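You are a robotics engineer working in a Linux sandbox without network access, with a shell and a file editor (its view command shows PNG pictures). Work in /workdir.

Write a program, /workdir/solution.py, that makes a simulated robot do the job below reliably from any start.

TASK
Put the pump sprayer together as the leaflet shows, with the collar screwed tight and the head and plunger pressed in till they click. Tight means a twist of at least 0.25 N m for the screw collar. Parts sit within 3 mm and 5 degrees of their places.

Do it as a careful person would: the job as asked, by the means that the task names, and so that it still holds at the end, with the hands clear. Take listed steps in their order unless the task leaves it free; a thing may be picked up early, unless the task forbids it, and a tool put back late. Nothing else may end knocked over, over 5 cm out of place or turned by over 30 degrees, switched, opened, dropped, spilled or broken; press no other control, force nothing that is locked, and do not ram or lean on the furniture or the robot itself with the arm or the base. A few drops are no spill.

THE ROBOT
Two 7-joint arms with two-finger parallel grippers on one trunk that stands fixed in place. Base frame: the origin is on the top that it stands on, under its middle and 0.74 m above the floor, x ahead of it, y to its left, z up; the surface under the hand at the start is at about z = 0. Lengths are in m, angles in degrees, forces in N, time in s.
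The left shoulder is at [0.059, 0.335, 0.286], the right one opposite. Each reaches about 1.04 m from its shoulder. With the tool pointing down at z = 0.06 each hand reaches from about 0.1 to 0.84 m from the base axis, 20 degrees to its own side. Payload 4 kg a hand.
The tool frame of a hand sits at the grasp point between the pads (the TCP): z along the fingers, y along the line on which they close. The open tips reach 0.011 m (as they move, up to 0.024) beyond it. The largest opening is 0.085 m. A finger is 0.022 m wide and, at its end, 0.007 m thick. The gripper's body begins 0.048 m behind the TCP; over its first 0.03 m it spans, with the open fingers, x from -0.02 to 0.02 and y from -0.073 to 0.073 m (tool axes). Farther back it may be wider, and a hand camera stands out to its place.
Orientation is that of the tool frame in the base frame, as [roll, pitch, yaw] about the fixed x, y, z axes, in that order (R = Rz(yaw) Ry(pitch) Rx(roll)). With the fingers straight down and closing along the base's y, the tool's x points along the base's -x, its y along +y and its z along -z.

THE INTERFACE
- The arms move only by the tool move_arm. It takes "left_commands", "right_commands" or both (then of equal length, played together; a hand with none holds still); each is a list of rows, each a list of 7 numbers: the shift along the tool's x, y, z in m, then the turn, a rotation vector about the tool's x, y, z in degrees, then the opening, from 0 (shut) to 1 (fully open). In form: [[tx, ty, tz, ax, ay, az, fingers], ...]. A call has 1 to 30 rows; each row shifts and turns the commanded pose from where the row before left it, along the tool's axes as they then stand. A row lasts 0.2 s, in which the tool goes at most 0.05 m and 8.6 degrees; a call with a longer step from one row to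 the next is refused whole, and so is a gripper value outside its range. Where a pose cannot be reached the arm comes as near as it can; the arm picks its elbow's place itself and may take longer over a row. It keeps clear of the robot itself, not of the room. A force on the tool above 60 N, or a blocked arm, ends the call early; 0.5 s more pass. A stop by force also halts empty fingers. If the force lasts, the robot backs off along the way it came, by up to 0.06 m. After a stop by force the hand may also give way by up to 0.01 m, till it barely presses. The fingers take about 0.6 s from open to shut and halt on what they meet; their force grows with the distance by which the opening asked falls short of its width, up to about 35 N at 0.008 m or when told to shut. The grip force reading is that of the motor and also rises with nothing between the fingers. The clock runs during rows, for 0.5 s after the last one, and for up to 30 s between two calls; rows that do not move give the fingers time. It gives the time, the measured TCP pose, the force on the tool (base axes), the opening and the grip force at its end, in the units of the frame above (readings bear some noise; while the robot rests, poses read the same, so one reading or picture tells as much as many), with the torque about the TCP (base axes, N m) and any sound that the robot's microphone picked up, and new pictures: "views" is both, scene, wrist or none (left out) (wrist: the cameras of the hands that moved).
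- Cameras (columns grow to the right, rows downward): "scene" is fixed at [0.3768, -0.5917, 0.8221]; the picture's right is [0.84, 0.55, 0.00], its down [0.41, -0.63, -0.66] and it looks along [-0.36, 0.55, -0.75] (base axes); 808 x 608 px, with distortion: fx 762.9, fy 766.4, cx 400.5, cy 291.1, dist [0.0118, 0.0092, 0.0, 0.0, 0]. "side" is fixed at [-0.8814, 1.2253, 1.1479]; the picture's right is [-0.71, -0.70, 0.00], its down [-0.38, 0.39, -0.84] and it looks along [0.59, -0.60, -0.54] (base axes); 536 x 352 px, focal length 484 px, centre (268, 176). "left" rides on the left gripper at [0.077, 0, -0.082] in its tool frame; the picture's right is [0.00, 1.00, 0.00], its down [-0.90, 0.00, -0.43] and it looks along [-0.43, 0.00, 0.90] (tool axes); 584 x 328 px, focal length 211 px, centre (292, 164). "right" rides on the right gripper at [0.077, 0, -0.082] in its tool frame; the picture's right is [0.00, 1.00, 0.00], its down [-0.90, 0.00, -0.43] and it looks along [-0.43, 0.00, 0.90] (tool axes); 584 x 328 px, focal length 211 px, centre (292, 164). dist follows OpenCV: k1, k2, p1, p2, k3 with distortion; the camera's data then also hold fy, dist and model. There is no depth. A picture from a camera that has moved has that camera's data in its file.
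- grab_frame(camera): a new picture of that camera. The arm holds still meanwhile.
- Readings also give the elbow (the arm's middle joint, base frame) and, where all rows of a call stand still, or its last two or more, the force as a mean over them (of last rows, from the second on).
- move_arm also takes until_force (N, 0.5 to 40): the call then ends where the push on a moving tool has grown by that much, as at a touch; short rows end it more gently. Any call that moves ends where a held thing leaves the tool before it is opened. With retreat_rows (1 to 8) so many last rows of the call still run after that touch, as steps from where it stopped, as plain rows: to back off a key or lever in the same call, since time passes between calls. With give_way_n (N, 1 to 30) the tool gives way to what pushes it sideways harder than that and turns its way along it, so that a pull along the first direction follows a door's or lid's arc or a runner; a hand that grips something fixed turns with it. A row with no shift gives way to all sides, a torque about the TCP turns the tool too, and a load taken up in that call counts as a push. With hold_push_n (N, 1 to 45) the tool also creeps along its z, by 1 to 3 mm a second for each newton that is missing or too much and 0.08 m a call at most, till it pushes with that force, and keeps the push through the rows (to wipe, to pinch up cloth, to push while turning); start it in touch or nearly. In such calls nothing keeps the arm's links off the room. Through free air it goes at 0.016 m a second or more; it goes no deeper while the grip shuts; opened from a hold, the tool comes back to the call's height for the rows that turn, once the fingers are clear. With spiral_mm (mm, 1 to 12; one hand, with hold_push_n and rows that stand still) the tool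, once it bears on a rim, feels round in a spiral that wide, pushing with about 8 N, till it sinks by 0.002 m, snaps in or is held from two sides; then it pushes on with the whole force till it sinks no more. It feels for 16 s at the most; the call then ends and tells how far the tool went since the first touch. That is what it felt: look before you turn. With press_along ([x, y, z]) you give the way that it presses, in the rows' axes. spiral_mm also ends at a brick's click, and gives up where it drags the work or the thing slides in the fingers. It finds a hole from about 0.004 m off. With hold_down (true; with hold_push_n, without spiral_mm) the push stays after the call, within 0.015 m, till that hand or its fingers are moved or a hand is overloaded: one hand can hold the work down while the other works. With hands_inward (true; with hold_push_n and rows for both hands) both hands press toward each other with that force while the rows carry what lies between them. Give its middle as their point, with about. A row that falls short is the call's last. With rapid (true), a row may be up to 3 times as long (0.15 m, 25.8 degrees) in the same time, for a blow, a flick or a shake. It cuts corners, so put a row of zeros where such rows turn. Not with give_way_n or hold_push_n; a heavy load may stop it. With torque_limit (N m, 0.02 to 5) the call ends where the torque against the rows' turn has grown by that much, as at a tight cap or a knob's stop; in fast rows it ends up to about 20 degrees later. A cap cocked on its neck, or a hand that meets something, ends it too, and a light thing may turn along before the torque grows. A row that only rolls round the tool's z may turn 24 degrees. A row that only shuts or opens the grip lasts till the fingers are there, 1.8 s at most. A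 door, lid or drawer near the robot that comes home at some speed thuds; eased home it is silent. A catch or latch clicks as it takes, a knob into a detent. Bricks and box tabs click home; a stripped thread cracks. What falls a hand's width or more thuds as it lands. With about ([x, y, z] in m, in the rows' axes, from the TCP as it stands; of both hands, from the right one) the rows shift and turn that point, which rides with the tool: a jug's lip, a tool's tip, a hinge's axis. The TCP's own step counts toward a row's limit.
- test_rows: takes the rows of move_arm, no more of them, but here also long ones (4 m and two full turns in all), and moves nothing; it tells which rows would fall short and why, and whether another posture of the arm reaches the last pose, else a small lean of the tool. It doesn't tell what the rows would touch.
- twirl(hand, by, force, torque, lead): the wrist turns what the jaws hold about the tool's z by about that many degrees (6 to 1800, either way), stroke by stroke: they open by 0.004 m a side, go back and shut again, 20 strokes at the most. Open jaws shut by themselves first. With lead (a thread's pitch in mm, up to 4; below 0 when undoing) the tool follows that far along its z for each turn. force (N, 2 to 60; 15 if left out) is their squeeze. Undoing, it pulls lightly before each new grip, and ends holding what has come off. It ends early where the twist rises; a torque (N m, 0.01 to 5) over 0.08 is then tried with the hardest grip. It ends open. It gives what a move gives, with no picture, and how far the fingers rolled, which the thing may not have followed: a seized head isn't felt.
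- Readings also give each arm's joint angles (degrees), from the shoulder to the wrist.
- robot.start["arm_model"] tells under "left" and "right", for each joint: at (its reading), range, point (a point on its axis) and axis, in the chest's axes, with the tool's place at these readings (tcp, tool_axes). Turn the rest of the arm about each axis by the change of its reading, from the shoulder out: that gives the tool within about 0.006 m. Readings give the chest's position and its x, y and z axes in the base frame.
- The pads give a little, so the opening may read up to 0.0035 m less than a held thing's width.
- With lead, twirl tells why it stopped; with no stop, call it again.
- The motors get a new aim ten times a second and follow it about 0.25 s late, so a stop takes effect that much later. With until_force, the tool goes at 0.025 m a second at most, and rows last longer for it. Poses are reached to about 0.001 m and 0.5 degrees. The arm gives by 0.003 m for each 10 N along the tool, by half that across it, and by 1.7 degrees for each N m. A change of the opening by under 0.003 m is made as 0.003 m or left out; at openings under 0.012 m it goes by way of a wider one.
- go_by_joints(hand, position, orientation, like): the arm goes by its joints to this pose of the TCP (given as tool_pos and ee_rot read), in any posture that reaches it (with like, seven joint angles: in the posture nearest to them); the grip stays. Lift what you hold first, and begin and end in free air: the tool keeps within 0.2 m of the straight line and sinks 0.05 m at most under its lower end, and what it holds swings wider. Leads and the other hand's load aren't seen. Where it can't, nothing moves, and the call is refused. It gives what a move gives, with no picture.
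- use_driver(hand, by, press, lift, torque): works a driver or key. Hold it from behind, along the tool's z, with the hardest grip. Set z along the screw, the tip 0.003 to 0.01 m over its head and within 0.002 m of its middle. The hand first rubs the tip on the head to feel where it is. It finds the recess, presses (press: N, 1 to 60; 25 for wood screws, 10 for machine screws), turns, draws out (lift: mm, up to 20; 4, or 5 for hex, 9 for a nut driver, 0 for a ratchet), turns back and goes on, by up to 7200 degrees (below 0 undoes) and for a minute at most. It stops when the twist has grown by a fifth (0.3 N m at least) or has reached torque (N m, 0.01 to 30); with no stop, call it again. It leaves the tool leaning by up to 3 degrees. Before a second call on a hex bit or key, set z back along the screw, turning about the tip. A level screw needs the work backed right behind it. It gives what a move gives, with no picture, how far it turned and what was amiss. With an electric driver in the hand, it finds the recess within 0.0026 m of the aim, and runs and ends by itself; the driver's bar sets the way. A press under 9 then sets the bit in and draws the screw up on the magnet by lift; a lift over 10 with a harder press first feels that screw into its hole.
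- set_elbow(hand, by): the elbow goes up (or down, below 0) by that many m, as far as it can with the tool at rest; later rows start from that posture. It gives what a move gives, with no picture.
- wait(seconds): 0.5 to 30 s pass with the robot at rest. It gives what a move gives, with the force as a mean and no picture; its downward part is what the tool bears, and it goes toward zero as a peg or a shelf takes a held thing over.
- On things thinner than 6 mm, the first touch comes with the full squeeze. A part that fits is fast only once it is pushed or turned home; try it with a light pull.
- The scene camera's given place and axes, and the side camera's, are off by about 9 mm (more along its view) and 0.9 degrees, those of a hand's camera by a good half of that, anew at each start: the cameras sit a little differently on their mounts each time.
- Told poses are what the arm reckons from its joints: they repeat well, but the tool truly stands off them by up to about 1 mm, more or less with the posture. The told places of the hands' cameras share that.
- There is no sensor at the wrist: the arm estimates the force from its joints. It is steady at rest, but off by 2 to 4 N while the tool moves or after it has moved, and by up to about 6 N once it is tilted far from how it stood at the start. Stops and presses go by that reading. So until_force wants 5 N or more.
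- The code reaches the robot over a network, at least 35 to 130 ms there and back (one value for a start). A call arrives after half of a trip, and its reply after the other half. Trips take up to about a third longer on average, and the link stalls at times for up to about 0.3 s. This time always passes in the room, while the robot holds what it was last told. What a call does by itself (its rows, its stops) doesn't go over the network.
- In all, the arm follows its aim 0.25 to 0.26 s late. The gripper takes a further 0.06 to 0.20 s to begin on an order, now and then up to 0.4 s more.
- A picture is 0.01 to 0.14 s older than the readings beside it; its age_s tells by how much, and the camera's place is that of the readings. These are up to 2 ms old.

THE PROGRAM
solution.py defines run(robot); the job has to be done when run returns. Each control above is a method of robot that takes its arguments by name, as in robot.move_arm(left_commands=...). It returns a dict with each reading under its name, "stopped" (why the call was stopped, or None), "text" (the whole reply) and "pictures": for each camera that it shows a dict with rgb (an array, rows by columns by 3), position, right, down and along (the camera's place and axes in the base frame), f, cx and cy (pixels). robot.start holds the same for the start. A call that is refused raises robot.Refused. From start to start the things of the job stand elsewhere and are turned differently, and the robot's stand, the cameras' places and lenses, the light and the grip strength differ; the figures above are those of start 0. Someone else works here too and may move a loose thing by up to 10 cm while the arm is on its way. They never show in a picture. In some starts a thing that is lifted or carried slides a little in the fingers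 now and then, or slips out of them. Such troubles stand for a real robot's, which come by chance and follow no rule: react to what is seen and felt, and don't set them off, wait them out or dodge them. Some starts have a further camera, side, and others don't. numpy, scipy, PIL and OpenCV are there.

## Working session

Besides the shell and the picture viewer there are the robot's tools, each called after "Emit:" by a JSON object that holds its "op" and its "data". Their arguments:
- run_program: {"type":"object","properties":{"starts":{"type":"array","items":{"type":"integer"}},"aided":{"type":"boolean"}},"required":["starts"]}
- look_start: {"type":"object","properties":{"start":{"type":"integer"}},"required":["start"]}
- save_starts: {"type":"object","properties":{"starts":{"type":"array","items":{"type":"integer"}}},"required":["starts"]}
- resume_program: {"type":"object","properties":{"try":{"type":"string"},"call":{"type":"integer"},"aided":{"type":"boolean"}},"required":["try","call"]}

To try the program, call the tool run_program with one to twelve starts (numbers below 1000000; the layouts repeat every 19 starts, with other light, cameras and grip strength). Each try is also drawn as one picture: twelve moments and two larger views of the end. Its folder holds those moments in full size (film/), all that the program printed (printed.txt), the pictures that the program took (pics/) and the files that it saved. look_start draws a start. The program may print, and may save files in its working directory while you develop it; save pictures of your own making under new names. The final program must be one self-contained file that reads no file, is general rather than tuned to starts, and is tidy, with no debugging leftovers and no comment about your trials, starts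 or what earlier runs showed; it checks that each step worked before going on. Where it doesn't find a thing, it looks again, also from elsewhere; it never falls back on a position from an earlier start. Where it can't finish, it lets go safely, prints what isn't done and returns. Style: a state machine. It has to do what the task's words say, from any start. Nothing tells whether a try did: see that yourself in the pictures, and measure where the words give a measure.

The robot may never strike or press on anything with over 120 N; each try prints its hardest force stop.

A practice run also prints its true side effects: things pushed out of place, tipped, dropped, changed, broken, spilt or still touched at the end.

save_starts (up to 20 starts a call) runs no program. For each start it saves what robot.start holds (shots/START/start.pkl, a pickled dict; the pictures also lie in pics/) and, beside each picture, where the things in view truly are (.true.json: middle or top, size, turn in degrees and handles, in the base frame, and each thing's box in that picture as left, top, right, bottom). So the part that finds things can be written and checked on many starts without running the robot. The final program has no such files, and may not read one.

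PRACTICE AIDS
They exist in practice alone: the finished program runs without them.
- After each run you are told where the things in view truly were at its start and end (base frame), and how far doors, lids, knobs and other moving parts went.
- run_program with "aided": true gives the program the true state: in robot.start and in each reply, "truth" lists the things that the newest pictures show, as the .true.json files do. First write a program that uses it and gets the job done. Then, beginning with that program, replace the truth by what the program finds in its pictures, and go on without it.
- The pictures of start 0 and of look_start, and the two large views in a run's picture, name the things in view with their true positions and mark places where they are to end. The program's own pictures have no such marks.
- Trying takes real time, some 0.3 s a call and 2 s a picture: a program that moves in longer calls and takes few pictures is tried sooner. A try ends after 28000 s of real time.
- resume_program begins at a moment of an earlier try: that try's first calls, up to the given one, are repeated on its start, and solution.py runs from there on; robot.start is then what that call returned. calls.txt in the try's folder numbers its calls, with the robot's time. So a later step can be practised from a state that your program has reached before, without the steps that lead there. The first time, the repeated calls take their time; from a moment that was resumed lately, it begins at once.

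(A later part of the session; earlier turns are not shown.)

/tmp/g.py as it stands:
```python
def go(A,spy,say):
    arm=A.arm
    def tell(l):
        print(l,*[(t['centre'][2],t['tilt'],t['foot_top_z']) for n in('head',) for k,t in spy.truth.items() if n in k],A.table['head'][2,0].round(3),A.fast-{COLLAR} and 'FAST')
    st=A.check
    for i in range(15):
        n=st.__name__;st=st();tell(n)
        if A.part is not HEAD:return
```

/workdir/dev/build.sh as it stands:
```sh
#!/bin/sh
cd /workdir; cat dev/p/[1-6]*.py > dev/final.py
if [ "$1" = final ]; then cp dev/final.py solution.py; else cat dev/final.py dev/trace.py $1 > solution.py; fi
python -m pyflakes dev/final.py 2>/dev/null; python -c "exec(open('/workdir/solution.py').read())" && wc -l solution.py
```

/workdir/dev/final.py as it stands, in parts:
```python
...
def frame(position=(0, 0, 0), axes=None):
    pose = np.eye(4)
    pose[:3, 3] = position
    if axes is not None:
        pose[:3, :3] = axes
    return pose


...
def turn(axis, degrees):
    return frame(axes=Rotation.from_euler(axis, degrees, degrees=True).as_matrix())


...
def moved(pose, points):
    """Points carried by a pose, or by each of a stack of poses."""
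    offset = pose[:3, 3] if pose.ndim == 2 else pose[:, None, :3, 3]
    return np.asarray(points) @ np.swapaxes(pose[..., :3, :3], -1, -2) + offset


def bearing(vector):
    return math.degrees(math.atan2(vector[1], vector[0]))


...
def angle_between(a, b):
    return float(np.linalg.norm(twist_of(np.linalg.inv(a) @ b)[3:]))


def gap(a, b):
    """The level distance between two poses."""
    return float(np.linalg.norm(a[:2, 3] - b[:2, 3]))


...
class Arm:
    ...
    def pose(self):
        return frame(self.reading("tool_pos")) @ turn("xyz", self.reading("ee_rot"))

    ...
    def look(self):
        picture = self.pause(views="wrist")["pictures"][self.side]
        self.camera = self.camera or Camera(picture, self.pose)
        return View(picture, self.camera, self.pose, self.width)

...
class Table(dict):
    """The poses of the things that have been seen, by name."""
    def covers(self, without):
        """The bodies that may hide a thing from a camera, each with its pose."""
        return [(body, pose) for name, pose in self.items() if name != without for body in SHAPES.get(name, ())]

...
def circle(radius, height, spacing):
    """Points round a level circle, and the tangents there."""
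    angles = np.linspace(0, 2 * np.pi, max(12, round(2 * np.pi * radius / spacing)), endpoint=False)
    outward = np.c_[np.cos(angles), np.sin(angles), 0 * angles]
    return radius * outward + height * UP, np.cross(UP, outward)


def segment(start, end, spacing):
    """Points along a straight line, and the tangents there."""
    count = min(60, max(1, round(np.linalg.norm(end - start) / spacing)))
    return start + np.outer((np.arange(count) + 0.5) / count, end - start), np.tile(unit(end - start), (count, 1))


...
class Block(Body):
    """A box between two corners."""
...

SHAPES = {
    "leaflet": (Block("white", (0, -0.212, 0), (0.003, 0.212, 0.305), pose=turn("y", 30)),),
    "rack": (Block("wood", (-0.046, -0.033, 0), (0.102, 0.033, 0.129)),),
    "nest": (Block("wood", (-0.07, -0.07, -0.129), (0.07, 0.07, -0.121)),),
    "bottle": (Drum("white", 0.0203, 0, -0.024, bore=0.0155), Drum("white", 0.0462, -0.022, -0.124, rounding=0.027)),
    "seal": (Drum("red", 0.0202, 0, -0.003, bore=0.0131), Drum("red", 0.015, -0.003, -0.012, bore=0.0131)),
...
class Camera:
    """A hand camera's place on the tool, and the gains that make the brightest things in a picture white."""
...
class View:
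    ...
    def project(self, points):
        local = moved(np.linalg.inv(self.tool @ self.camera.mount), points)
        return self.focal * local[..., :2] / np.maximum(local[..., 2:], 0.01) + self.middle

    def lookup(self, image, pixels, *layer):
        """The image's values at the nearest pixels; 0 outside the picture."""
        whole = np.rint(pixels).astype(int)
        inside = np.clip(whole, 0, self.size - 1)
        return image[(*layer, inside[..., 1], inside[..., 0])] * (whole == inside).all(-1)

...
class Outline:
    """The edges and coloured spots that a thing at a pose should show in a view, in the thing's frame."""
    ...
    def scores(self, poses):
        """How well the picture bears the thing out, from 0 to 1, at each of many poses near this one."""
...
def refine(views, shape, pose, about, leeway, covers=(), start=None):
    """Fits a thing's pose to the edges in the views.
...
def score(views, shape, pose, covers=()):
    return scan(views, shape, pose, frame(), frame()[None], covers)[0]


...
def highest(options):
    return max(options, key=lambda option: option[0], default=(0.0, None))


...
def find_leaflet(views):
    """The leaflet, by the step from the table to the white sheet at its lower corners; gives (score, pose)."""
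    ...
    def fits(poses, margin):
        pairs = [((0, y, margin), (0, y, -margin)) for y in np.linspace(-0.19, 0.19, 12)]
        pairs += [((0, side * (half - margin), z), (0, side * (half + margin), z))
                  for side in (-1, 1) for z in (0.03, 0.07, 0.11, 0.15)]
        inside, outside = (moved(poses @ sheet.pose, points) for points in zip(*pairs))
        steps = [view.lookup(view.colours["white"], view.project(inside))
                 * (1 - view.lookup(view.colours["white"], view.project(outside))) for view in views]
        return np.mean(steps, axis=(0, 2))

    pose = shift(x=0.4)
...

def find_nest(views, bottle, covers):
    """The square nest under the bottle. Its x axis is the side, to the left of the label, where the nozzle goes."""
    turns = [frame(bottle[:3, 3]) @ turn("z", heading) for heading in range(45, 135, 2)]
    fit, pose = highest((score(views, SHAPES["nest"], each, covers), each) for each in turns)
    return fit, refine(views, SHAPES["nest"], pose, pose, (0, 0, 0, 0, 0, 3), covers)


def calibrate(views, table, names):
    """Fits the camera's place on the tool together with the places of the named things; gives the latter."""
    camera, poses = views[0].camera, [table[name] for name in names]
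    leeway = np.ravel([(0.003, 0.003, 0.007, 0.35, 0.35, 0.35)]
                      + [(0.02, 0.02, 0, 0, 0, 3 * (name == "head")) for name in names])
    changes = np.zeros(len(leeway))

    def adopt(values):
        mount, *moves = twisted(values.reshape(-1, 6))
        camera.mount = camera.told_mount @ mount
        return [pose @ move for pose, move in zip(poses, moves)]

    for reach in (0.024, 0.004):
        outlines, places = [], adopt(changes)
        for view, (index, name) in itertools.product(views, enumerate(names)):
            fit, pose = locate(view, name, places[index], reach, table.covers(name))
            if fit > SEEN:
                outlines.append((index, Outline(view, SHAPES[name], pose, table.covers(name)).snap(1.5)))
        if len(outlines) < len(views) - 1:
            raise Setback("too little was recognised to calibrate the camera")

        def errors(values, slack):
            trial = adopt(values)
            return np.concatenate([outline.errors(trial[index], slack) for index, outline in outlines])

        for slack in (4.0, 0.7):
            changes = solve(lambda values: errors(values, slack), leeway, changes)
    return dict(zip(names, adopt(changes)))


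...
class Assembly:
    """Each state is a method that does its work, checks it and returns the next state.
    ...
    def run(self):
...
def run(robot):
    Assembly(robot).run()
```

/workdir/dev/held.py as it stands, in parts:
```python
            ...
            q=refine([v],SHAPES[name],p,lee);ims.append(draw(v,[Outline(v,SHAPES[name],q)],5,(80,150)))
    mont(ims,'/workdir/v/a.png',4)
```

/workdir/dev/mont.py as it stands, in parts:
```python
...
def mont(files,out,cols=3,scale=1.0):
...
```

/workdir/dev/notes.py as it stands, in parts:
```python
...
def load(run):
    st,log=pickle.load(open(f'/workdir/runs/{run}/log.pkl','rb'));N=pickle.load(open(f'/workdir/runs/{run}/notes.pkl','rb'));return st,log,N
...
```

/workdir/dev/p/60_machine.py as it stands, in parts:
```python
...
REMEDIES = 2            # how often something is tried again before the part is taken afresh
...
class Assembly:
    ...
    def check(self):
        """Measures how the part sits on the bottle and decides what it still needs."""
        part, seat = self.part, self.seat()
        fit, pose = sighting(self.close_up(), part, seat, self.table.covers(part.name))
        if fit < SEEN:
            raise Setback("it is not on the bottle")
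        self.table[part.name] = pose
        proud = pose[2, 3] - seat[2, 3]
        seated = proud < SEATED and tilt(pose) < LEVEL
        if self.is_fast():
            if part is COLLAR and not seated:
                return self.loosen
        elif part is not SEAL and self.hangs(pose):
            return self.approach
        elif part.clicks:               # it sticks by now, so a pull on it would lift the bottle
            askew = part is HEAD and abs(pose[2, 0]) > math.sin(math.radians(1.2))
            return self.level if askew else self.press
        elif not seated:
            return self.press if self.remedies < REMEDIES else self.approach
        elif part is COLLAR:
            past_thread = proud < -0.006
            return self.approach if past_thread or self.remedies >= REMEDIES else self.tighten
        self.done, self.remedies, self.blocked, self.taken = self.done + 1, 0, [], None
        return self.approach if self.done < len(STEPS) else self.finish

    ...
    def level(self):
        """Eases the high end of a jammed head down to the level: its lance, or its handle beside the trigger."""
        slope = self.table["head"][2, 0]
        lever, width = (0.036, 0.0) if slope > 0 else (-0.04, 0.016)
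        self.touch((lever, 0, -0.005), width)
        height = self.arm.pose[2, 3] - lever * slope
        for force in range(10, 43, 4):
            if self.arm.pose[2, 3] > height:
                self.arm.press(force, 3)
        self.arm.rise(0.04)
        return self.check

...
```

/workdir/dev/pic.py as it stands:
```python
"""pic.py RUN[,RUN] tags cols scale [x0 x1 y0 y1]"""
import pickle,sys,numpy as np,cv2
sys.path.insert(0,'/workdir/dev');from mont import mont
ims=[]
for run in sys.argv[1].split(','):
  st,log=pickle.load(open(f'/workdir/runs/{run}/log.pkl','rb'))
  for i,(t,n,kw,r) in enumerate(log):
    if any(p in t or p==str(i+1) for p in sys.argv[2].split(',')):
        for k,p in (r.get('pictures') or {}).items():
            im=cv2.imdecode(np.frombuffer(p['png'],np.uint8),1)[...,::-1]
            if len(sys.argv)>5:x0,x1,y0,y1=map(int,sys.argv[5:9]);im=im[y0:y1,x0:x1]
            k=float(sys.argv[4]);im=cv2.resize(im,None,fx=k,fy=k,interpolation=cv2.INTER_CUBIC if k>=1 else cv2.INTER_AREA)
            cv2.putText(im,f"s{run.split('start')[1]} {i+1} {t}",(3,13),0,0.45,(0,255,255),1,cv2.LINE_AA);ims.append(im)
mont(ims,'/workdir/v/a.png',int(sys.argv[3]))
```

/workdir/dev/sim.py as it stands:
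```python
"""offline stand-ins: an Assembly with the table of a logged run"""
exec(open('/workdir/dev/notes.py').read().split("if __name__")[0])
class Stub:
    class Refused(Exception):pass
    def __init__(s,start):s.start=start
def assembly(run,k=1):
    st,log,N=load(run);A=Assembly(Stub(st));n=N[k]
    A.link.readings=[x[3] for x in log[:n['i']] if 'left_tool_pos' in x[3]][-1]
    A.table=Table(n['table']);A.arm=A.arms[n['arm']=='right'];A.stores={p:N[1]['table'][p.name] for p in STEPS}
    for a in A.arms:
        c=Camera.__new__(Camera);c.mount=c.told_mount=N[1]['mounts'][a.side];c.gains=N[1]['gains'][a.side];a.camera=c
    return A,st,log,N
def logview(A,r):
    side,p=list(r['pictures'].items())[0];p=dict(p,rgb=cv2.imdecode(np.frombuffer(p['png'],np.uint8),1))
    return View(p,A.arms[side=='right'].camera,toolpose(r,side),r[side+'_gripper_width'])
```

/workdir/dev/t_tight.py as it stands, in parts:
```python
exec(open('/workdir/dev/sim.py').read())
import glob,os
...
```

```bash
cd /workdir; python - <<'E'
p='dev/p/60_machine.py';s=open(p).read()
s=s.replace("        height = self.arm.pose[2, 3] - lever * slope\n","        height = self.arm.pose[2, 3] - lever * slope - 0.001    # the pads and the nest give by so much\n")
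s=s.replace('''            return self.level if askew else self.press
''','''            return self.give_up if self.remedies >= 5 * REMEDIES else self.level if askew else self.press
''')
open(p,'w').write(s)
E
python dev/resume.py 032_start404 209 /tmp/g.py; python dev/notes.py 025_start208 | grep head; python dev/notes.py 029_start208; python dev/show.py 029_start208 '' head | cut -c1-200 | head -30
```

```text
1797 solution.py
145 489s cpu1 l head approach est [ 0.25  -0.248  0.024] t0 err [ 0.3  0.5 -0.5] t0 0.97 
149 496s cpu0 l head take est [ 0.25  -0.248  0.025] t0 
150 498s cpu0 l head lift est [ 0.25  -0.247  0.074] t0 err [-0.6  0.5 49. ] t0 it has slipped out of the fingers
152 501s cpu0 l head recover est [ 0.25  -0.248  0.024] t0 err [-0.7  0.  -0.5] t0 
158 521s cpu2 l head search est [ 0.253 -0.247  0.024] t0 err [ 1.7  1.  -0.5] t0 0.04 
166 547s cpu1 l head approach est [ 0.251 -0.247  0.025] t0 err [ 0.1  0.5 -0.5] t0 0.97 
170 553s cpu0 l head take est [ 0.251 -0.248  0.025] t0 
171 556s cpu0 l head lift est [ 0.251 -0.248  0.068] t0 err [ 1.5  0.8 43. ] t0 it has slipped out of the fingers
173 558s cpu0 l head recover est [ 0.251 -0.248  0.025] t0 err [ 1.2  0.9 -0.5] t0 
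179 578s cpu2 l head search est [ 0.253 -0.247  0.024] t0 err [ 2.7  2.  -0.5] t0 0.04 
187 605s cpu1 l head approach est [ 0.251 -0.248  0.024] t0 err [ 0.6  0.8 -0.5] t0 0.96 
191 610s cpu0 l head take est [ 0.251 -0.249  0.025] t0 
192 613s cpu0 l head lift est [ 0.251 -0.249  0.075] t0 err [ 0.3  0.2 -0.3] t0 
195 618s cpu1 l head carry est [0.21  0.004 0.214] t0 err [ 0.  -0.2 -0.2] t0 0.86 
203 632s cpu0 l head fit est [0.21  0.001 0.15 ] t1 
208 649s cpu2 l head check est [0.21  0.003 0.163] t6 err [-0.2  1.3 -0.9] t6 0.79 
214 668s cpu0 l head press est [0.21  0.003 0.163] t6 
219 685s cpu2 l head check est [0.21  0.003 0.161] t6 err [ 0.   1.2 -1.7] t7 0.77 
224 701s cpu0 l head press est [0.21  0.003 0.161] t6 
229 718s cpu2 l head check est [0.21  0.003 0.161] t6 err [-0.1  1.  -1.6] t7 0.76 
232 728s cpu1 l head approach est [0.21  0.003 0.161] t6 err [-0.1  1.  -1.6] t7 0.85 
236 734s cpu0 l head take est [0.21  0.003 0.161] t6 
237 737s cpu0 l head lift est [0.21  0.003 0.211] t6 err [ 0.2  0.8 -1.5] t7 
240 740s cpu1 l head carry est [0.21  0.003 0.213] t0 err [ 0.2  0.4 -0.6] t1 0.9 
250 758s cpu0 l head fit est [ 0.212 -0.003  0.167] t1 
255 775s cpu3 l head check est [ 0.212 -0.003  0.176] t4 err [ 0.6  5.8 -4.3] t6 0.32 
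263 797s cpu0 l head press est [ 0.212 -0.003  0.176] t4 
268 814s cpu3 l head check est [ 0.212 -0.003  0.176] t4 err [-4.4 20.8 -3.3] t7 0.16 it is not on the bottle
270 819s cpu0 l head recover est [ 0.212 -0.003  0.176] t4 err [-4.4 20.8 -3.3] t7 
288 955s cpu110 l head search est [ 0.212 -0.003  0.176] t4 err [-4.4 20.8 -3.3] t7 0.16 0.27 0.18 0.23 0.33 0.22 0.4 0.18 0.22 0.17 the head is nowhere to be seen
290 987s cpu0 l head give_up est [ 0.212 -0.003  0.176] t4 err [-4.4 20.8 -3.3] t7 
291 995s cpu0 l head finish est [ 0.212 -0.003  0.176] t4 err [-4.4 20.8 -3.3] t7 
2 620s cpu0 l head aim est [0.209 0.004 0.192] t0 err [ 0.2 -1.  -0. ] t6 
9 633s cpu0 l head fit est [0.21  0.001 0.157] t1 
14 650s cpu3 l head check est [0.21  0.005 0.171] t10 err [ 0.2  0.8 -1.2] t10 0.78 
21 665s cpu0 l head press est [0.21  0.005 0.171] t10 
26 680s cpu3 l head check est [0.21  0.004 0.168] t9 err [-0.   1.5 -0.9] t9 0.79 
31 699s cpu0 l head press est [0.21  0.004 0.168] t9 
36 714s cpu3 l head check est [0.21  0.004 0.168] t8 err [ 0.1  1.3 -0.8] t9 0.77 
41 732s cpu0 l head press est [0.21  0.004 0.168] t8 
46 747s cpu3 l head check est [0.21  0.004 0.168] t9 err [ 0.1  1.2 -0.5] t9 0.8 
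51 766s cpu0 l head press est [0.21  0.004 0.168] t9 
56 781s cpu3 l head check est [0.21  0.004 0.168] t9 err [ 0.3  1.2 -0.7] t9 0.8 
58 786s cpu0 l head give_up est [0.21  0.004 0.168] t9 err [ 0.3  1.2 -0.7] t9 
59 792s cpu0 l head finish est [0.21  0.004 0.168] t9 err [ 0.3  1.2 -0.7] t9 
1 619s head:aim move l [0.2095, 0.0042, 0.2158] [1.0, -0.2, -0.6] w 0.0381 28.1  ([0.209, 0.004, 0.2], 6)
2 620s head:aim move l 7 [0.2092, 0.0046, 0.2073] [-1.6, -1.0, 0.0] w 0.0381 27.3  ([0.209, 0.005, 0.192], 6)
3 621s head:fit move l 7 [0.2098, 0.004, 0.1917] [-0.4, 0.0, 0.3] w 0.0381 28.1 {'stopped': 'stopped in row 6 (left hand): the force on the tool changed by as much'} ([0.21, 0.004, 0.176], 7)
4 624s head:fit move l 30.0 [0.21, 0.0023, 0.1789] [-2.7, 3.2, 21.4] w 0.0381 27.8  ([0.21, 0.004, 0.172], 10)
5 626s head:fit move l 30.0 [0.21, 0.002, 0.1745] [-4.1, 3.7, 28.4] w 0.0381 27.7  ([0.21, 0.004, 0.171], 10)
6 628s head:fit move l 30.0 [0.2101, 0.0017, 0.1729] [-4.5, 3.1, 30.2] w 0.0381 27.5  ([0.21, 0.004, 0.171], 10)
7 630s head:fit move l 30.0 [0.2102, 0.0016, 0.1725] [-3.7, 2.5, 29.0] w 0.0381 27.4  ([0.21, 0.004, 0.171], 10)
8 632s head:fit move l [0.2101, 0.0018, 0.1728] [1.0, -0.8, 0.7] w 0.0603 0.0  ([0.21, 0.004, 0.172], 10)
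9 633s head:fit move l [0.2101, 0.0041, 0.2184] [0.6, -2.3, -0.3] w 0.0603 0.1  ([0.21, 0.004, 0.172], 10)
10 635s head:check move l [0.21, 0.0042, 0.2183] [0.6, -2.2, -0.3] w 0.0852 0.0  ([0.21, 0.004, 0.172], 10)
11 639s head:check go_b l [0.2095, 0.0012, 0.2176] [0.1, -2.0, -1.6] w 0.0852 0.1  ([0.21, 0.004, 0.172], 10)
12 640s head:check move l [0.2096, 0.0013, 0.2175] [0.2, -1.9, -0.9] w 0.0852 0.2  ([0.21, 0.004, 0.172], 10)
13 650s head:check go_b l [0.21, 0.0014, 0.2178] [-0.1, -2.0, -0.8] w 0.0852 0.0  ([0.21, 0.004, 0.172], 10)
14 650s head:check move l [0.21, 0.0014, 0.2178] [-0.1, -1.9, -0.8] w 0.0852 0.1  ([0.21, 0.004, 0.172], 10)
15 654s head:press move l [0.21, 0.0014, 0.2177] [-0.1, -1.9, -0.8] w 0.0 21.2  ([0.21, 0.004, 0.172], 10)
16 655s head:press move l [0.2096, 0.0005, 0.2582] [1.7, -2.0, -0.3] w 0.0 20.4  ([0.21, 0.004, 0.172], 10)
17 657s head:press go_b l [0.2101, -0.0134, 0.2435] [1.6, -0.6, -1.6] w 0.0 20.5  ([0.21, 0.004, 0.172], 10)
18 659s head:press move l 6 [0.21, -0.0136, 0.2139] [-0.8, -0.1, 2.2] w 0.0 20.6 {'stopped': 'stopped in row 7 (left hand): the force on the tool changed by as much'} ([0.21, 0.004, 0.171], 10)
19 662s head:press move l 40.0 [0.2099, -0.0146, 0.2111] [-5.8, 6.7, 39.8] w 0.0 20.5  ([0.21, 0.003, 0.169], 9)
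20 664s head:press move l 40.0 [0.2099, -0.0147, 0.211] [-4.8, 6.7, 40.9] w 0.0 21.6  ([0.21, 0.003, 0.169], 9)
21 665s head:press move l [0.2103, -0.0139, 0.2318] [0.0, -0.6, -0.8] w 0.0 21.4  ([0.21, 0.003, 0.169], 9)
22 667s head:check move l [0.2095, -0.0134, 0.2317] [0.1, -0.4, -0.6] w 0.0852 0.0  ([0.21, 0.003, 0.169], 9)
23 669s head:check go_b l [0.2094, 0.0015, 0.231] [0.6, -1.6, -2.6] w 0.0852 0.0  ([0.21, 0.003, 0.169], 9)
24 669s head:check move l [0.2094, 0.0015, 0.231] [0.6, -1.6, -2.6] w 0.0852 0.0  ([0.21, 0.003, 0.169], 9)
25 679s head:check go_b l [0.2094, 0.0016, 0.2311] [0.7, -0.2, 0.3] w 0.0852 0.1  ([0.21, 0.003, 0.169], 9)
26 680s head:check move l [0.2094, 0.0015, 0.231] [0.6, -0.2, 0.2] w 0.0852 0.0  ([0.21, 0.003, 0.169], 9)
27 684s head:press move l [0.2094, 0.0015, 0.2309] [0.7, -0.2, 0.3] w 0.0 22.7  ([0.21, 0.003, 0.169], 9)
28 693s head:press go_b l [0.2094, -0.0137, 0.2403] [0.4, -0.4, -0.6] w 0.0 22.7  ([0.21, 0.003, 0.169], 9)
29 695s head:press move l 6 [0.2104, -0.0135, 0.2116] [0.2, 0.6, 0.0] w 0.0 22.9 {'stopped': 'stopped in row 7 (left hand): the force on the tool changed by as much'} ([0.21, 0.003, 0.169], 9)
30 697s head:press move l 40.0 [0.2104, -0.0146, 0.211] [-4.0, 8.0, 39.5] w 0.0 17.9  ([0.21, 0.003, 0.169], 9)
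```

Emit:
{"op": "resume_program", "data": {"try": "032_start404", "call": 209, "aided": true}}

```text
start 404: the program ran to its end; ended at 936 s after 70 calls; force stops 0; side effects: none; picture: runs/049_start404/film.png
truly, at the start (base frame, m): neck seal middle [0.032, 0.084, 0.006], turned -73.0 degrees; pump barrel middle [0.23, 0.27, 0.092], turned -90.0 degrees; screw collar middle [0.072, -0.177, 0.011], turned -78.0 degrees; sprayer head middle [0.25, -0.248, 0.025], turned -90.0 degrees; pump plunger middle [0.23, 0.21, 0.099], turned -90.0 degrees; sprayer leaflet middle [0.443, 0.076, 0.133], turned -91.0 degrees; sprayer bottle middle [0.21, 0.0, 0.069], turned -90.0 degrees
truly, at the end (base frame, m): pump barrel middle [0.21, -0.001, 0.095], turned 62.0 degrees; screw collar middle [0.21, 0.0, 0.13], turned -67.0 degrees; sprayer head middle [0.211, 0.001, 0.156], turned -90.0 degrees; pump plunger middle [0.23, 0.21, 0.099], turned -90.0 degrees; sprayer bottle middle [0.21, 0.0, 0.069], turned -90.0 degrees; sprayer leaflet middle [0.444, 0.076, 0.133], turned -91.0 degrees
check (0.169, 2, [0.15, 0.188]) -0.027 set()
level (0.169, 1, [0.152, 0.186]) -0.027 set()
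check (0.169, 1, [0.152, 0.186]) -0.016 set()
press (0.167, 2, [0.148, 0.187]) -0.016 set()
check (0.167, 2, [0.148, 0.187]) -0.029 set()
level (0.162, 2, [0.144, 0.181]) -0.029 set()
check (0.162, 2, [0.144, 0.181]) 0.03 set()
level (0.161, 0, [0.145, 0.177]) 0.03 set()
check (0.161, 0, [0.145, 0.177]) -0.001 set()
press (0.156, 0, [0.141, 0.172]) -0.001 FAST
check (0.156, 0, [0.141, 0.172]) 0.0 FAST
```

```bash
cd /workdir; head -3 runs/029_start208/calls.txt; sed -n '/ 650/p' runs/029_start208/calls.txt; python dev/resume.py 025_start208 208 /tmp/g.py
```

```text
1 1.2 s move_arm
2 2.0 s move_arm
3 9.6 s go_by_joints
209 650.3 s move_arm
1797 solution.py
```

Emit:
{"op": "resume_program", "data": {"try": "025_start208", "call": 208, "aided": true}}

```text
start 208: the program ran to its end; ended at 696 s after 18 calls; force stops 0; side effects: none; picture: runs/050_start208/film.png
truly, at the start (base frame, m): neck seal middle [0.039, 0.197, 0.006], turned -101.0 degrees; pump barrel middle [0.23, 0.27, 0.092], turned -90.0 degrees; screw collar middle [0.089, -0.16, 0.011], turned -78.0 degrees; sprayer head middle [0.25, -0.248, 0.025], turned -90.0 degrees; pump plunger middle [0.23, 0.21, 0.099], turned -90.0 degrees; sprayer leaflet middle [0.453, 0.074, 0.133], turned -109.0 degrees; sprayer bottle middle [0.21, 0.0, 0.069], turned -90.0 degrees; glass polish tub middle [0.58, 0.52, 0.045], turned -72.0 degrees
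truly, at the end (base frame, m): neck seal middle [0.211, 0.0, 0.127], turned -133.0 degrees; pump barrel middle [0.21, 0.001, 0.095], turned -93.0 degrees; screw collar middle [0.21, 0.0, 0.13], turned -52.0 degrees; sprayer head middle [0.21, 0.002, 0.158], turned -93.0 degrees; pump plunger middle [0.23, 0.21, 0.099], turned -90.0 degrees; sprayer bottle middle [0.21, 0.0, 0.069], turned -90.0 degrees; sprayer leaflet middle [0.453, 0.074, 0.133], turned -109.0 degrees
check (0.164, 6, [0.139, 0.189]) 0.096 set()
level (0.158, 1, [0.14, 0.176]) 0.096 set()
check (0.158, 1, [0.14, 0.176]) 0.0 FAST
```

```bash
cd /workdir; export OMP_NUM_THREADS=1; cat > /tmp/sc.py <<'E'
import glob,pickle,numpy as np,collections
C=collections.Counter()
for f in sorted(glob.glob('/workdir/runs/01[89]*/log.pkl')+glob.glob('/workdir/runs/02[01]*/log.pkl')+glob.glob('/workdir/runs/03[02]*/log.pkl')):
    st,log=pickle.load(open(f,'rb'))
    for p in('seal','barrel','collar','head','plunger'):
        s=''.join(('S' if 'spiral_mm' in kw else 'P' if 'hold_push_n' in kw else '')+'!'*bool(r.get('heard')) for t,n,kw,r in log if t==p+':fit')
        s+=' '+''.join(('S' if 'spiral_mm' in kw else 'P' if 'hold_push_n' in kw else '')+'!'*bool(r.get('heard')) for t,n,kw,r in log if t==p+':press')
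        C[p,s]+=1
for k in sorted(C):print(k,C[k])
E
python /tmp/sc.py; cat > /tmp/nest.py <<'E'
exec(open('/workdir/dev/sim.py').read())
A,st,log,N=assembly('032_start401')
views=[logview(A,r) for t,n,kw,r in log if t=='seal:survey' and r.get('pictures')]
ims=[]
sys.path.insert(0,'/workdir/dev');from mont import mont
for v,(t,n,kw,r) in zip(views,[x for x in log if x[0]=='seal:survey' and x[3].get('pictures')]):
    p=list(r['pictures'].values())[0];im=cv2.imdecode(np.frombuffer(p['png'],np.uint8),1)[...,::-1].copy()
    o=Outline(v,SHAPES['nest'],A.table['nest'],A.table.covers('nest'));c=v.project(A.table['nest'][:3,3]-[0,0,0.12]);K=3
    big=cv2.resize(im,None,fx=K,fy=K,interpolation=cv2.INTER_CUBIC)
    for q in v.project(moved(A.table['nest'],o.points)):cv2.circle(big,tuple(((q+0.5)*K).astype(int)),1,(255,0,255),-1)
    for nme,pts in o.spots:
        for q in v.project(moved(A.table['nest'],pts)):cv2.circle(big,tuple(((q+0.5)*K).astype(int)),2,(0,255,0) if v.lookup(v.colours['wood'],q[None])[0]>0.5 else (255,0,0),-1)
    x,y=((c+0.5)*K).astype(int);big=cv2.copyMakeBorder(big,200,200,200,200,0)[y:y+400,x:x+400]
    cv2.putText(big,'%.2f'%o.scores(A.table['nest'][None])[0],(5,20),0,0.6,(0,255,255),1);ims.append(big)
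mont(ims[:6],'/workdir/v/a.png',3)
E
cat dev/p/[1-6]*.py > dev/final.py; python /tmp/nest.py
```

```text
('barrel', ' ') 57
('barrel', 'S ') 15
('collar', ' ') 69
('collar', 'PP ') 1
('collar', 'S ') 2
('head', ' ') 3
('head', 'P! ') 66
('head', 'PPP PPPPP') 1
('head', 'PPPP P!') 1
('head', 'PPPPP PPP!') 1
('plunger', ' ') 4
('plunger', 'P! ') 68
('seal', ' ') 59
('seal', ' P') 7
('seal', ' PP') 5
('seal', ' PPPP') 1
```

View /workdir/v/a.png

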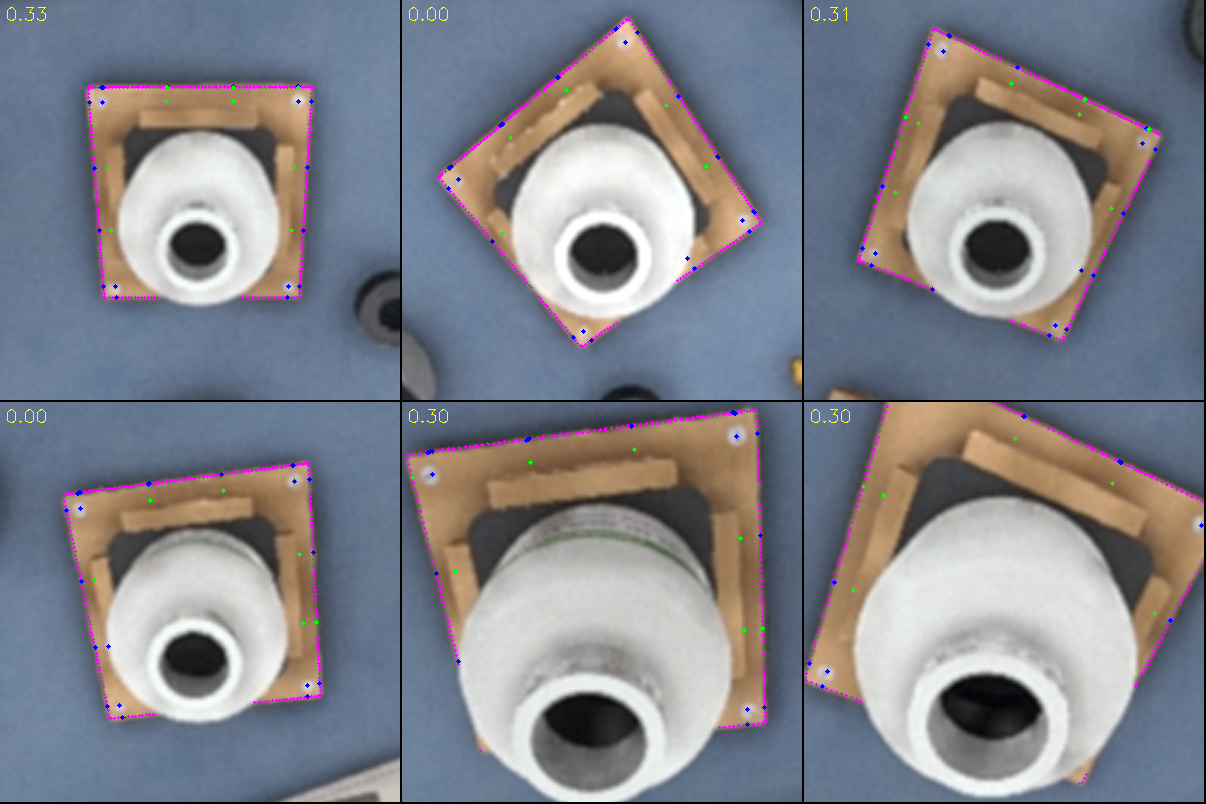

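```bash
cd /workdir; export OMP_NUM_THREADS=1; python - <<'E'
p='dev/p/40_shapes.py';s=open(p).read()
s=s.replace('''

SHAPES = {''','''

class Plate(Block):
    """A thin square box, whose colour shows only on its top, round what stands on it."""

    def skin(self):
        return circle(0.93 * self.high[0], self.high[2], 0.01)[0]


SHAPES = {''')
s=s.replace('"nest": (Block("wood"','"nest": (Plate("wood"')
open(p,'w').write(s)
p='dev/p/50_finding.py';s=open(p).read()
s=s.replace("        return np.mean(steps, axis=(0, 2))\n","        return np.sort(np.mean(steps, axis=2), axis=0)[-4:].mean(0)     # the views that show it best\n")
open(p,'w').write(s)
E
cat dev/p/[1-6]*.py > dev/final.py; cat > /tmp/t_nest.py <<'E'
exec(open('/workdir/dev/sim.py').read())
def job(run):
    st,log,N=load(run);n=N[0]
    A=Assembly(Stub(st))
    for a in A.arms:
        if a.side in n['mounts']:
            c=Camera.__new__(Camera);c.mount=c.told_mount=n['mounts'][a.side];c.gains=n['gains'][a.side];a.camera=c
    views=[logview(A,r) for t,_,kw,r in log[:n['i']] if r.get('pictures')][:7]
    T=Table(bottle=n['table']['bottle'])
    f,p=find_leaflet(views);T['leaflet']=p
    g,q=find_nest(views,T['bottle'],T.covers('nest'))
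    old=n['table'].get('leaflet')
    return run[1:3]+'.'+run[9:],round(f,2),round(gap(p,old)*1e3),round(angle_between(p,old)),round(g,2),round(bearing(q[:3,0])-90,1)
if __name__=='__main__':
    runs={f.split('start')[1].split('/')[0]:f.split('/')[3] for f in sorted(glob.glob('/workdir/runs/01[89]*/notes.pkl')+glob.glob('/workdir/runs/02[0-5]*/notes.pkl')+glob.glob('/workdir/runs/03[0-2]*/notes.pkl')) if '022' not in f}
    with Pool(2) as P:R=P.map(job,list(runs.values()))
    for k in(1,4):print(sorted(R,key=lambda r:r[k])[:5],np.median([r[k] for r in R]))
    for k in(2,3,5):print(sorted(R,key=lambda r:-abs(r[k]))[:4])
E
time python /tmp/t_nest.py
```

```text
[('32.402', np.float32(0.5), 4, 1, np.float64(0.8), 0.2), ('19.116', np.float32(0.56), 0, 0, np.float64(0.88), -0.1), ('32.407', np.float32(0.57), 0, 0, np.float64(0.88), -0.1), ('32.401', np.float32(0.58), 6, 0, np.float64(0.88), 0.5), ('31.202', np.float32(0.6), 0, 0, np.float64(0.86), -0.0)] 0.7
[('21.142', np.float32(0.77), 0, 1, np.float64(0.8), 0.0), ('32.402', np.float32(0.5), 4, 1, np.float64(0.8), 0.2), ('19.111', np.float32(0.61), 3, 0, np.float64(0.82), 0.1), ('20.128', np.float32(0.72), 0, 0, np.float64(0.82), 0.3), ('19.113', np.float32(0.79), 0, 1, np.float64(0.83), 0.2)] 0.87
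[('21.139', np.float32(0.77), 8, 1, np.float64(0.87), -0.8), ('32.401', np.float32(0.58), 6, 0, np.float64(0.88), 0.5), ('18.102', np.float32(0.68), 5, 1, np.float64(0.84), 0.2), ('18.104', np.float32(0.83), 4, 0, np.float64(0.88), -0.0)]
[('18.102', np.float32(0.68), 5, 1, np.float64(0.84), 0.2), ('18.108', np.float32(0.74), 4, 1, np.float64(0.85), 0.1), ('19.113', np.float32(0.79), 0, 1, np.float64(0.83), 0.2), ('19.15', np.float32(0.62), 4, 1, np.float64(0.88), -0.1)]
[('30.303', np.float32(0.77), 0, 1, np.float64(0.86), -1.1), ('21.139', np.float32(0.77), 8, 1, np.float64(0.87), -0.8), ('32.410', np.float32(0.73), 4, 0, np.float64(0.86), 0.8), ('18.105', np.float32(0.67), 0, 0, np.float64(0.85), 0.6)]
real	1m59.824s
user	3m31.480s
sys	0m8.720s
```

```bash
cd /workdir; export OMP_NUM_THREADS=1; python dev/notes.py 032_start402 | cut -c1-170; python dev/pic.py 032_start402 barrel:approach,barrel:take,barrel:search 2 1.1
```

```text
21 66s cpu28 l seal survey est [0.215 0.11  0.006] t0 0.52 0.41 0.31 1.0 0.9 0.67 0.75 0.52 
38 156s cpu6 r seal calibrate_other_hand est [0.214 0.11  0.006] t0 
42 178s cpu2 r seal approach est [0.215 0.11  0.006] t0 
45 182s cpu0 r seal take est [0.215 0.11  0.006] t0 it is not where it was last seen
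47 185s cpu0 r seal recover est [0.215 0.11  0.006] t0 
54 202s cpu2 r seal search est [0.305 0.137 0.006] t0 0.04 0.89 
57 211s cpu2 r seal approach est [0.305 0.137 0.006] t0 
61 217s cpu0 r seal take est [0.306 0.137 0.006] t0 
62 219s cpu0 r seal lift est [0.305 0.137 0.045] t0 
64 223s cpu0 r seal carry est [0.211 0.001 0.159] t0 
66 225s cpu0 r seal aim est [ 0.21  -0.     0.139] t0 
69 229s cpu0 r seal fit est [0.21  0.    0.132] t0 
74 249s cpu1 r seal check est [ 0.209 -0.     0.126] t0 0.87 
77 260s cpu2 r barrel approach est [0.139 0.207 0.092] t0 it is not where it was last seen
79 262s cpu0 r barrel recover est [0.139 0.207 0.092] t0 
97 430s cpu307 r barrel search est [0.228 0.27  0.09 ] t1 0.04 0.42 0.17 0.53 0.27 0.52 0.04 0.52 0.17 0.52 
104 487s cpu30 r barrel inspect est [0.23  0.27  0.091] t0 0.5 
108 527s cpu2 r barrel approach est [0.23  0.27  0.091] t0 
112 533s cpu0 r barrel take est [0.23  0.27  0.091] t0 
113 539s cpu0 r barrel lift est [0.23  0.27  0.225] t0 
118 547s cpu1 r barrel carry est [0.211 0.    0.212] t1 0.65 
120 550s cpu0 r barrel aim est [ 0.209 -0.     0.215] t0 
124 559s cpu0 r barrel fit est [ 0.211 -0.     0.096] t0 
129 578s cpu1 r barrel check est [ 0.211 -0.001  0.094] t0 0.76 
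142 616s cpu3 l collar approach est [ 0.162 -0.129  0.011] t0 0.62 
146 622s cpu0 l collar take est [ 0.163 -0.13   0.011] t0 
147 624s cpu0 l collar lift est [ 0.162 -0.129  0.051] t0 
151 629s cpu1 l collar carry est [0.209 0.    0.207] t2 0.76 
153 632s cpu0 l collar aim est [ 0.211 -0.002  0.189] t0 
158 638s cpu0 l collar fit est [0.21  0.    0.137] t0 
163 657s cpu1 l collar check est [ 0.21  -0.     0.138] t0 0.79 
171 760s cpu0 l collar tighten est [ 0.21  -0.     0.138] t0 
177 778s cpu1 l collar check est [ 0.21 -0.    0.13] t0 0.83 
180 788s cpu1 l head approach est [ 0.25  -0.249  0.024] t0 0.94 
184 793s cpu0 l head take est [ 0.25  -0.25   0.024] t0 
185 796s cpu0 l head lift est [ 0.251 -0.249  0.074] t0 
186 798s cpu0 l head carry est [ 0.251 -0.204  0.136] t1 a move was cut short: stopped (left hand): the held thing le
188 801s cpu0 l head recover est [ 0.25  -0.25   0.024] t0 
194 821s cpu12 l head search est [ 0.247 -0.205  0.026] t6 0.04 0.6 
201 853s cpu37 l head inspect est [ 0.247 -0.205  0.025] t5 0.73 
210 905s cpu1 l head approach est [ 0.247 -0.205  0.025] t5 0.94 
214 911s cpu0 l head take est [ 0.246 -0.205  0.025] t5 
215 914s cpu0 l head lift est [ 0.247 -0.205  0.075] t5 
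218 918s cpu1 l head carry est [0.211 0.001 0.213] t0 0.79 
221 922s cpu1 l head aim est [0.211 0.001 0.192] t0 0.8 
225 931s cpu0 l head fit est [ 0.21  -0.     0.151] t1 
230 948s cpu2 l head check est [0.21  0.001 0.154] t0 0.85 
233 959s cpu2 l plunger approach est [0.23  0.21  0.099] t0 0.83 
237 965s cpu0 l plunger take est [0.231 0.209 0.099] t0 
238 970s cpu0 l plunger lift est [0.231 0.209 0.21 ] t0 
240 973s cpu1 l plunger carry est [ 0.211 -0.001  0.257] t0 0.84 
243 976s cpu1 l plunger aim est [ 0.211 -0.001  0.236] t0 0.85 
247 987s cpu0 l plunger fit est [ 0.211 -0.003  0.142] t0 
252 1006s cpu1 l plunger check est [ 0.21  -0.002  0.142] t0 1.03 
254 1013s cpu0 l plunger finish est [ 0.21  -0.002  0.142] t0 
```

View /workdir/v/a.png

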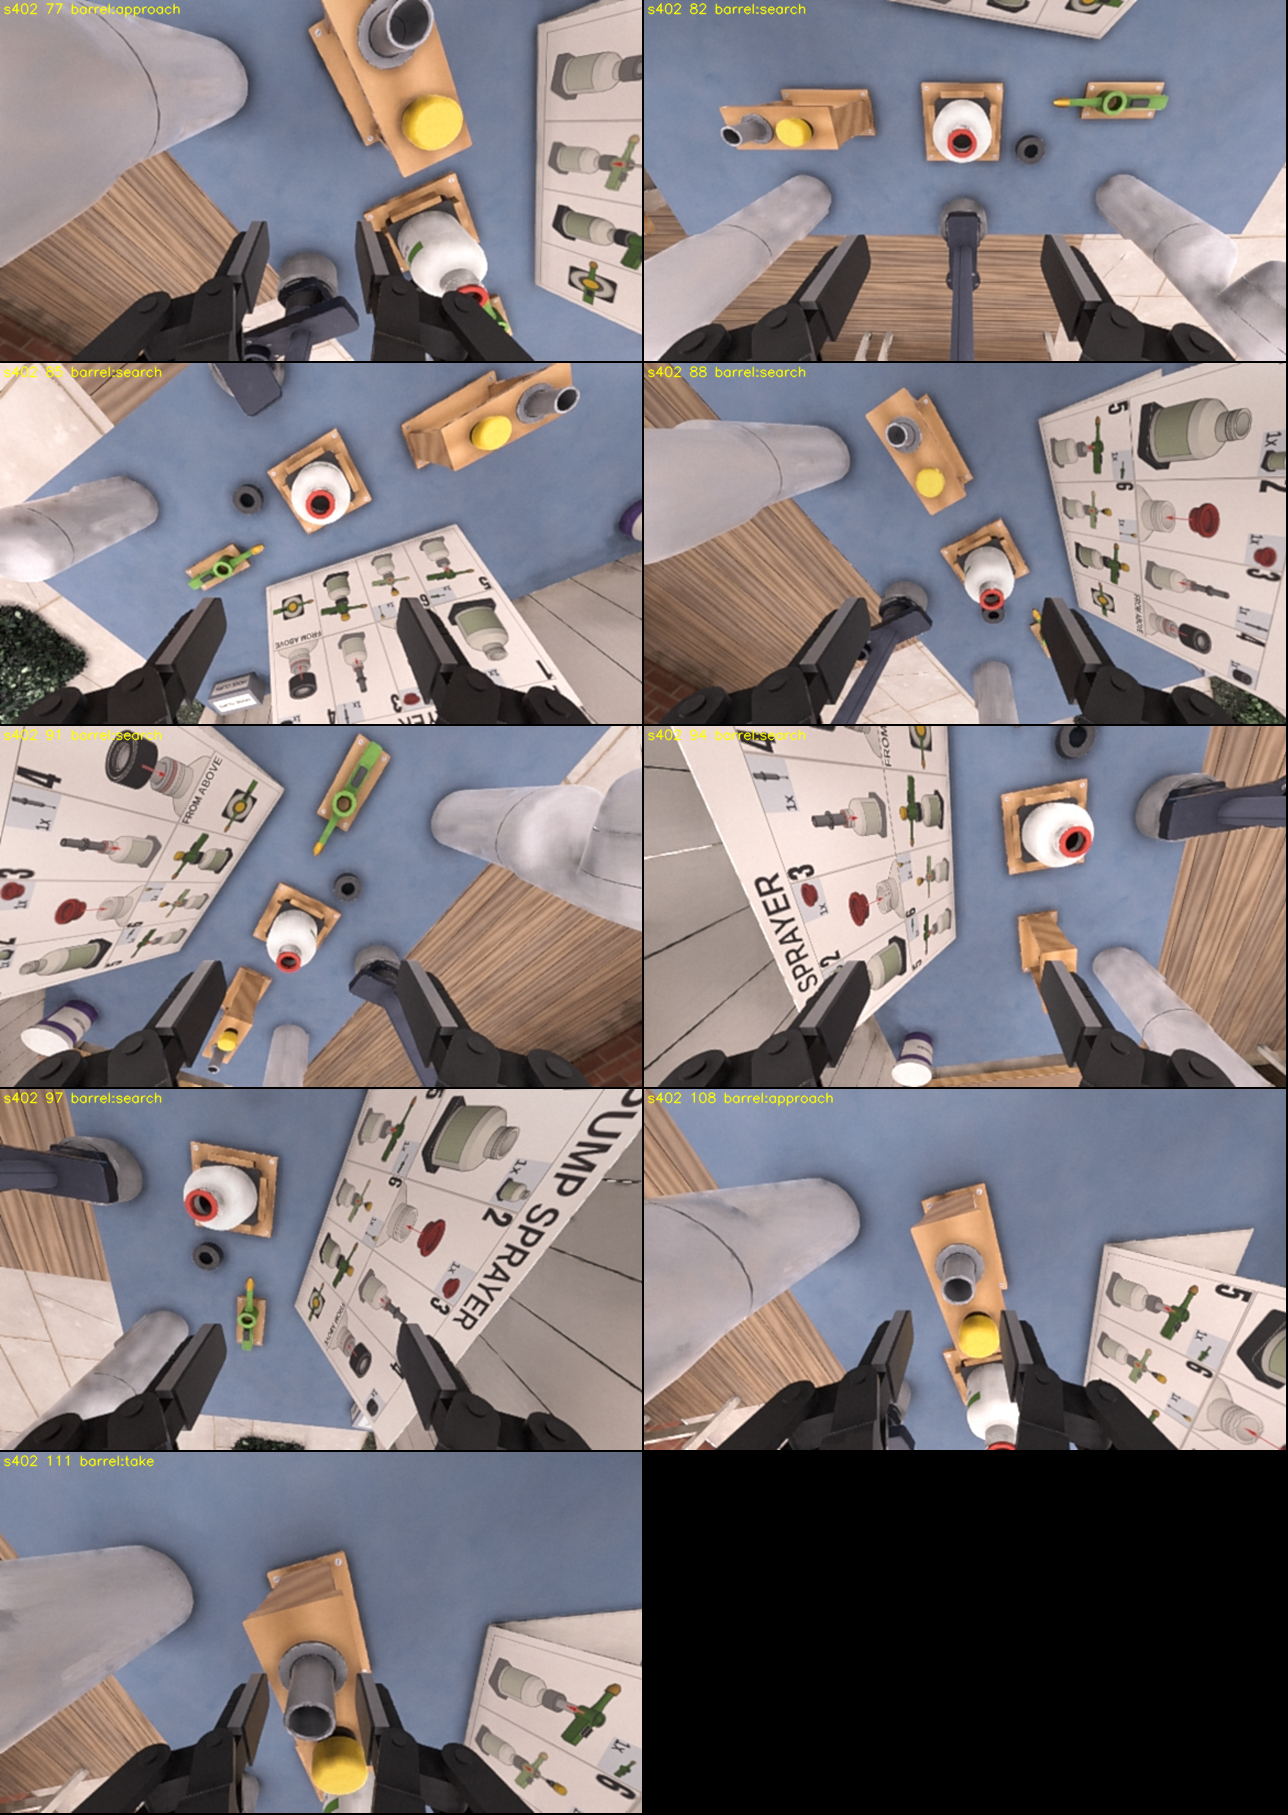

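```bash
cd /workdir; export OMP_NUM_THREADS=1; python - <<'E'
p='dev/p/40_shapes.py';s=open(p).read()
a=s.index('class Plate(Block)');b=s.index('SHAPES = {')
s=s[:a]+'''class Plate(Block):
    """A thin box, whose colour shows only on its top, round what stands on it."""

    def skin(self):
        (x0, y0, _), (x1, y1, _) = self.low + 0.005, self.high - 0.005
        corners = np.array([(x, y, self.high[2]) for x, y in ((x0, y0), (x1, y0), (x1, y1), (x0, y1), (x0, y0))])
        return np.vstack([segment(start, end, 0.015)[0] for start, end in zip(corners, corners[1:])])


RACK_TOP = (Plate("wood", (-0.046, -0.033, 0.123), (0.102, 0.033, 0.129)),)
'''+s[b:]
open(p,'w').write(s)
p='dev/p/50_finding.py';s=open(p).read()
a=s.index('def find_nest(');b=s.index('def calibrate(')
s=s[:a]+'''def find_heading(views, shape, point, headings, covers):
    """How a fixture is turned about a known point of it; gives (score, pose)."""
    turns = [frame(point) @ turn("z", heading) for heading in headings]
    pose = highest((score(views, shape, each, covers), each) for each in turns)[1]
    pose = refine(views, shape, pose, pose, (0, 0, 0, 0, 0, 3), covers)
    return np.mean(sorted(score([view], shape, pose, covers) for view in views)[-3:]), pose


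'''+s[b:]
open(p,'w').write(s)
E
cat dev/p/[1-6]*.py > dev/final.py; python dev/notes.py 021_start142 | head -3;  cat > /tmp/rack.py <<'E'
exec(open('/workdir/dev/sim.py').read())
A,st,log,N=assembly('032_start401',0)
views=[logview(A,r) for t,n,kw,r in log if t=='seal:survey' and r.get('pictures')]
ims=[]
sys.path.insert(0,'/workdir/dev');from mont import mont
pose=frame((0.23,0.21,0))@turn('z',90);pose[:2,3]=A.table['plunger'][:2,3]
for v,(t,n,kw,r) in zip(views,[x for x in log if x[0]=='seal:survey' and x[3].get('pictures')]):
    p=list(r['pictures'].values())[0];im=cv2.imdecode(np.frombuffer(p['png'],np.uint8),1)[...,::-1].copy()
    o=Outline(v,RACK_TOP,pose,A.table.covers('rack'));c=v.project(moved(pose,(0.03,0,0.129)));K=3
    if not len(o.points):continue
    big=cv2.resize(im,None,fx=K,fy=K,interpolation=cv2.INTER_CUBIC)
    for q in v.project(moved(pose,o.points)):cv2.circle(big,tuple(((q+0.5)*K).astype(int)),1,(255,0,255),-1)
    for nme,pts in o.spots:
        for q in v.project(moved(pose,pts)):cv2.circle(big,tuple(((q+0.5)*K).astype(int)),2,(0,255,0) if v.lookup(v.colours['wood'],q[None])[0]>0.5 else (255,0,0),-1)
    x,y=np.clip(((c+0.5)*K).astype(int),0,[1750,980]);big=cv2.copyMakeBorder(big,200,200,200,200,0)[y:y+400,x:x+400]
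    cv2.putText(big,'%.2f'%o.scores(pose[None])[0],(5,20),0,0.6,(0,255,255),1);ims.append(big)
mont(ims[:6],'/workdir/v/a.png',3)
E
python /tmp/rack.py
```

```text
20 63s cpu27 l seal survey est [0.147 0.13  0.006] t0 err [1.5 0.3 0. ] t0 0.54 0.5 0.36 1.0 0.94 0.71 0.36 0.55 
35 149s cpu4 r seal calibrate_other_hand est [0.146 0.131 0.006] t0 err [1.3 1.3 0. ] t0 
39 161s cpu1 r seal approach est [0.145 0.131 0.006] t0 err [0.3 0.5 0. ] t0 Traceback (most recent call last):
  File "/tmp/rack.py", line 9, in <module>
    o=Outline(v,RACK_TOP,pose,A.table.covers('rack'));c=v.project(moved(pose,(0.03,0,0.129)));K=3
  File "<string>", line 103, in __init__
AttributeError: 'tuple' object has no attribute 'pose'
```

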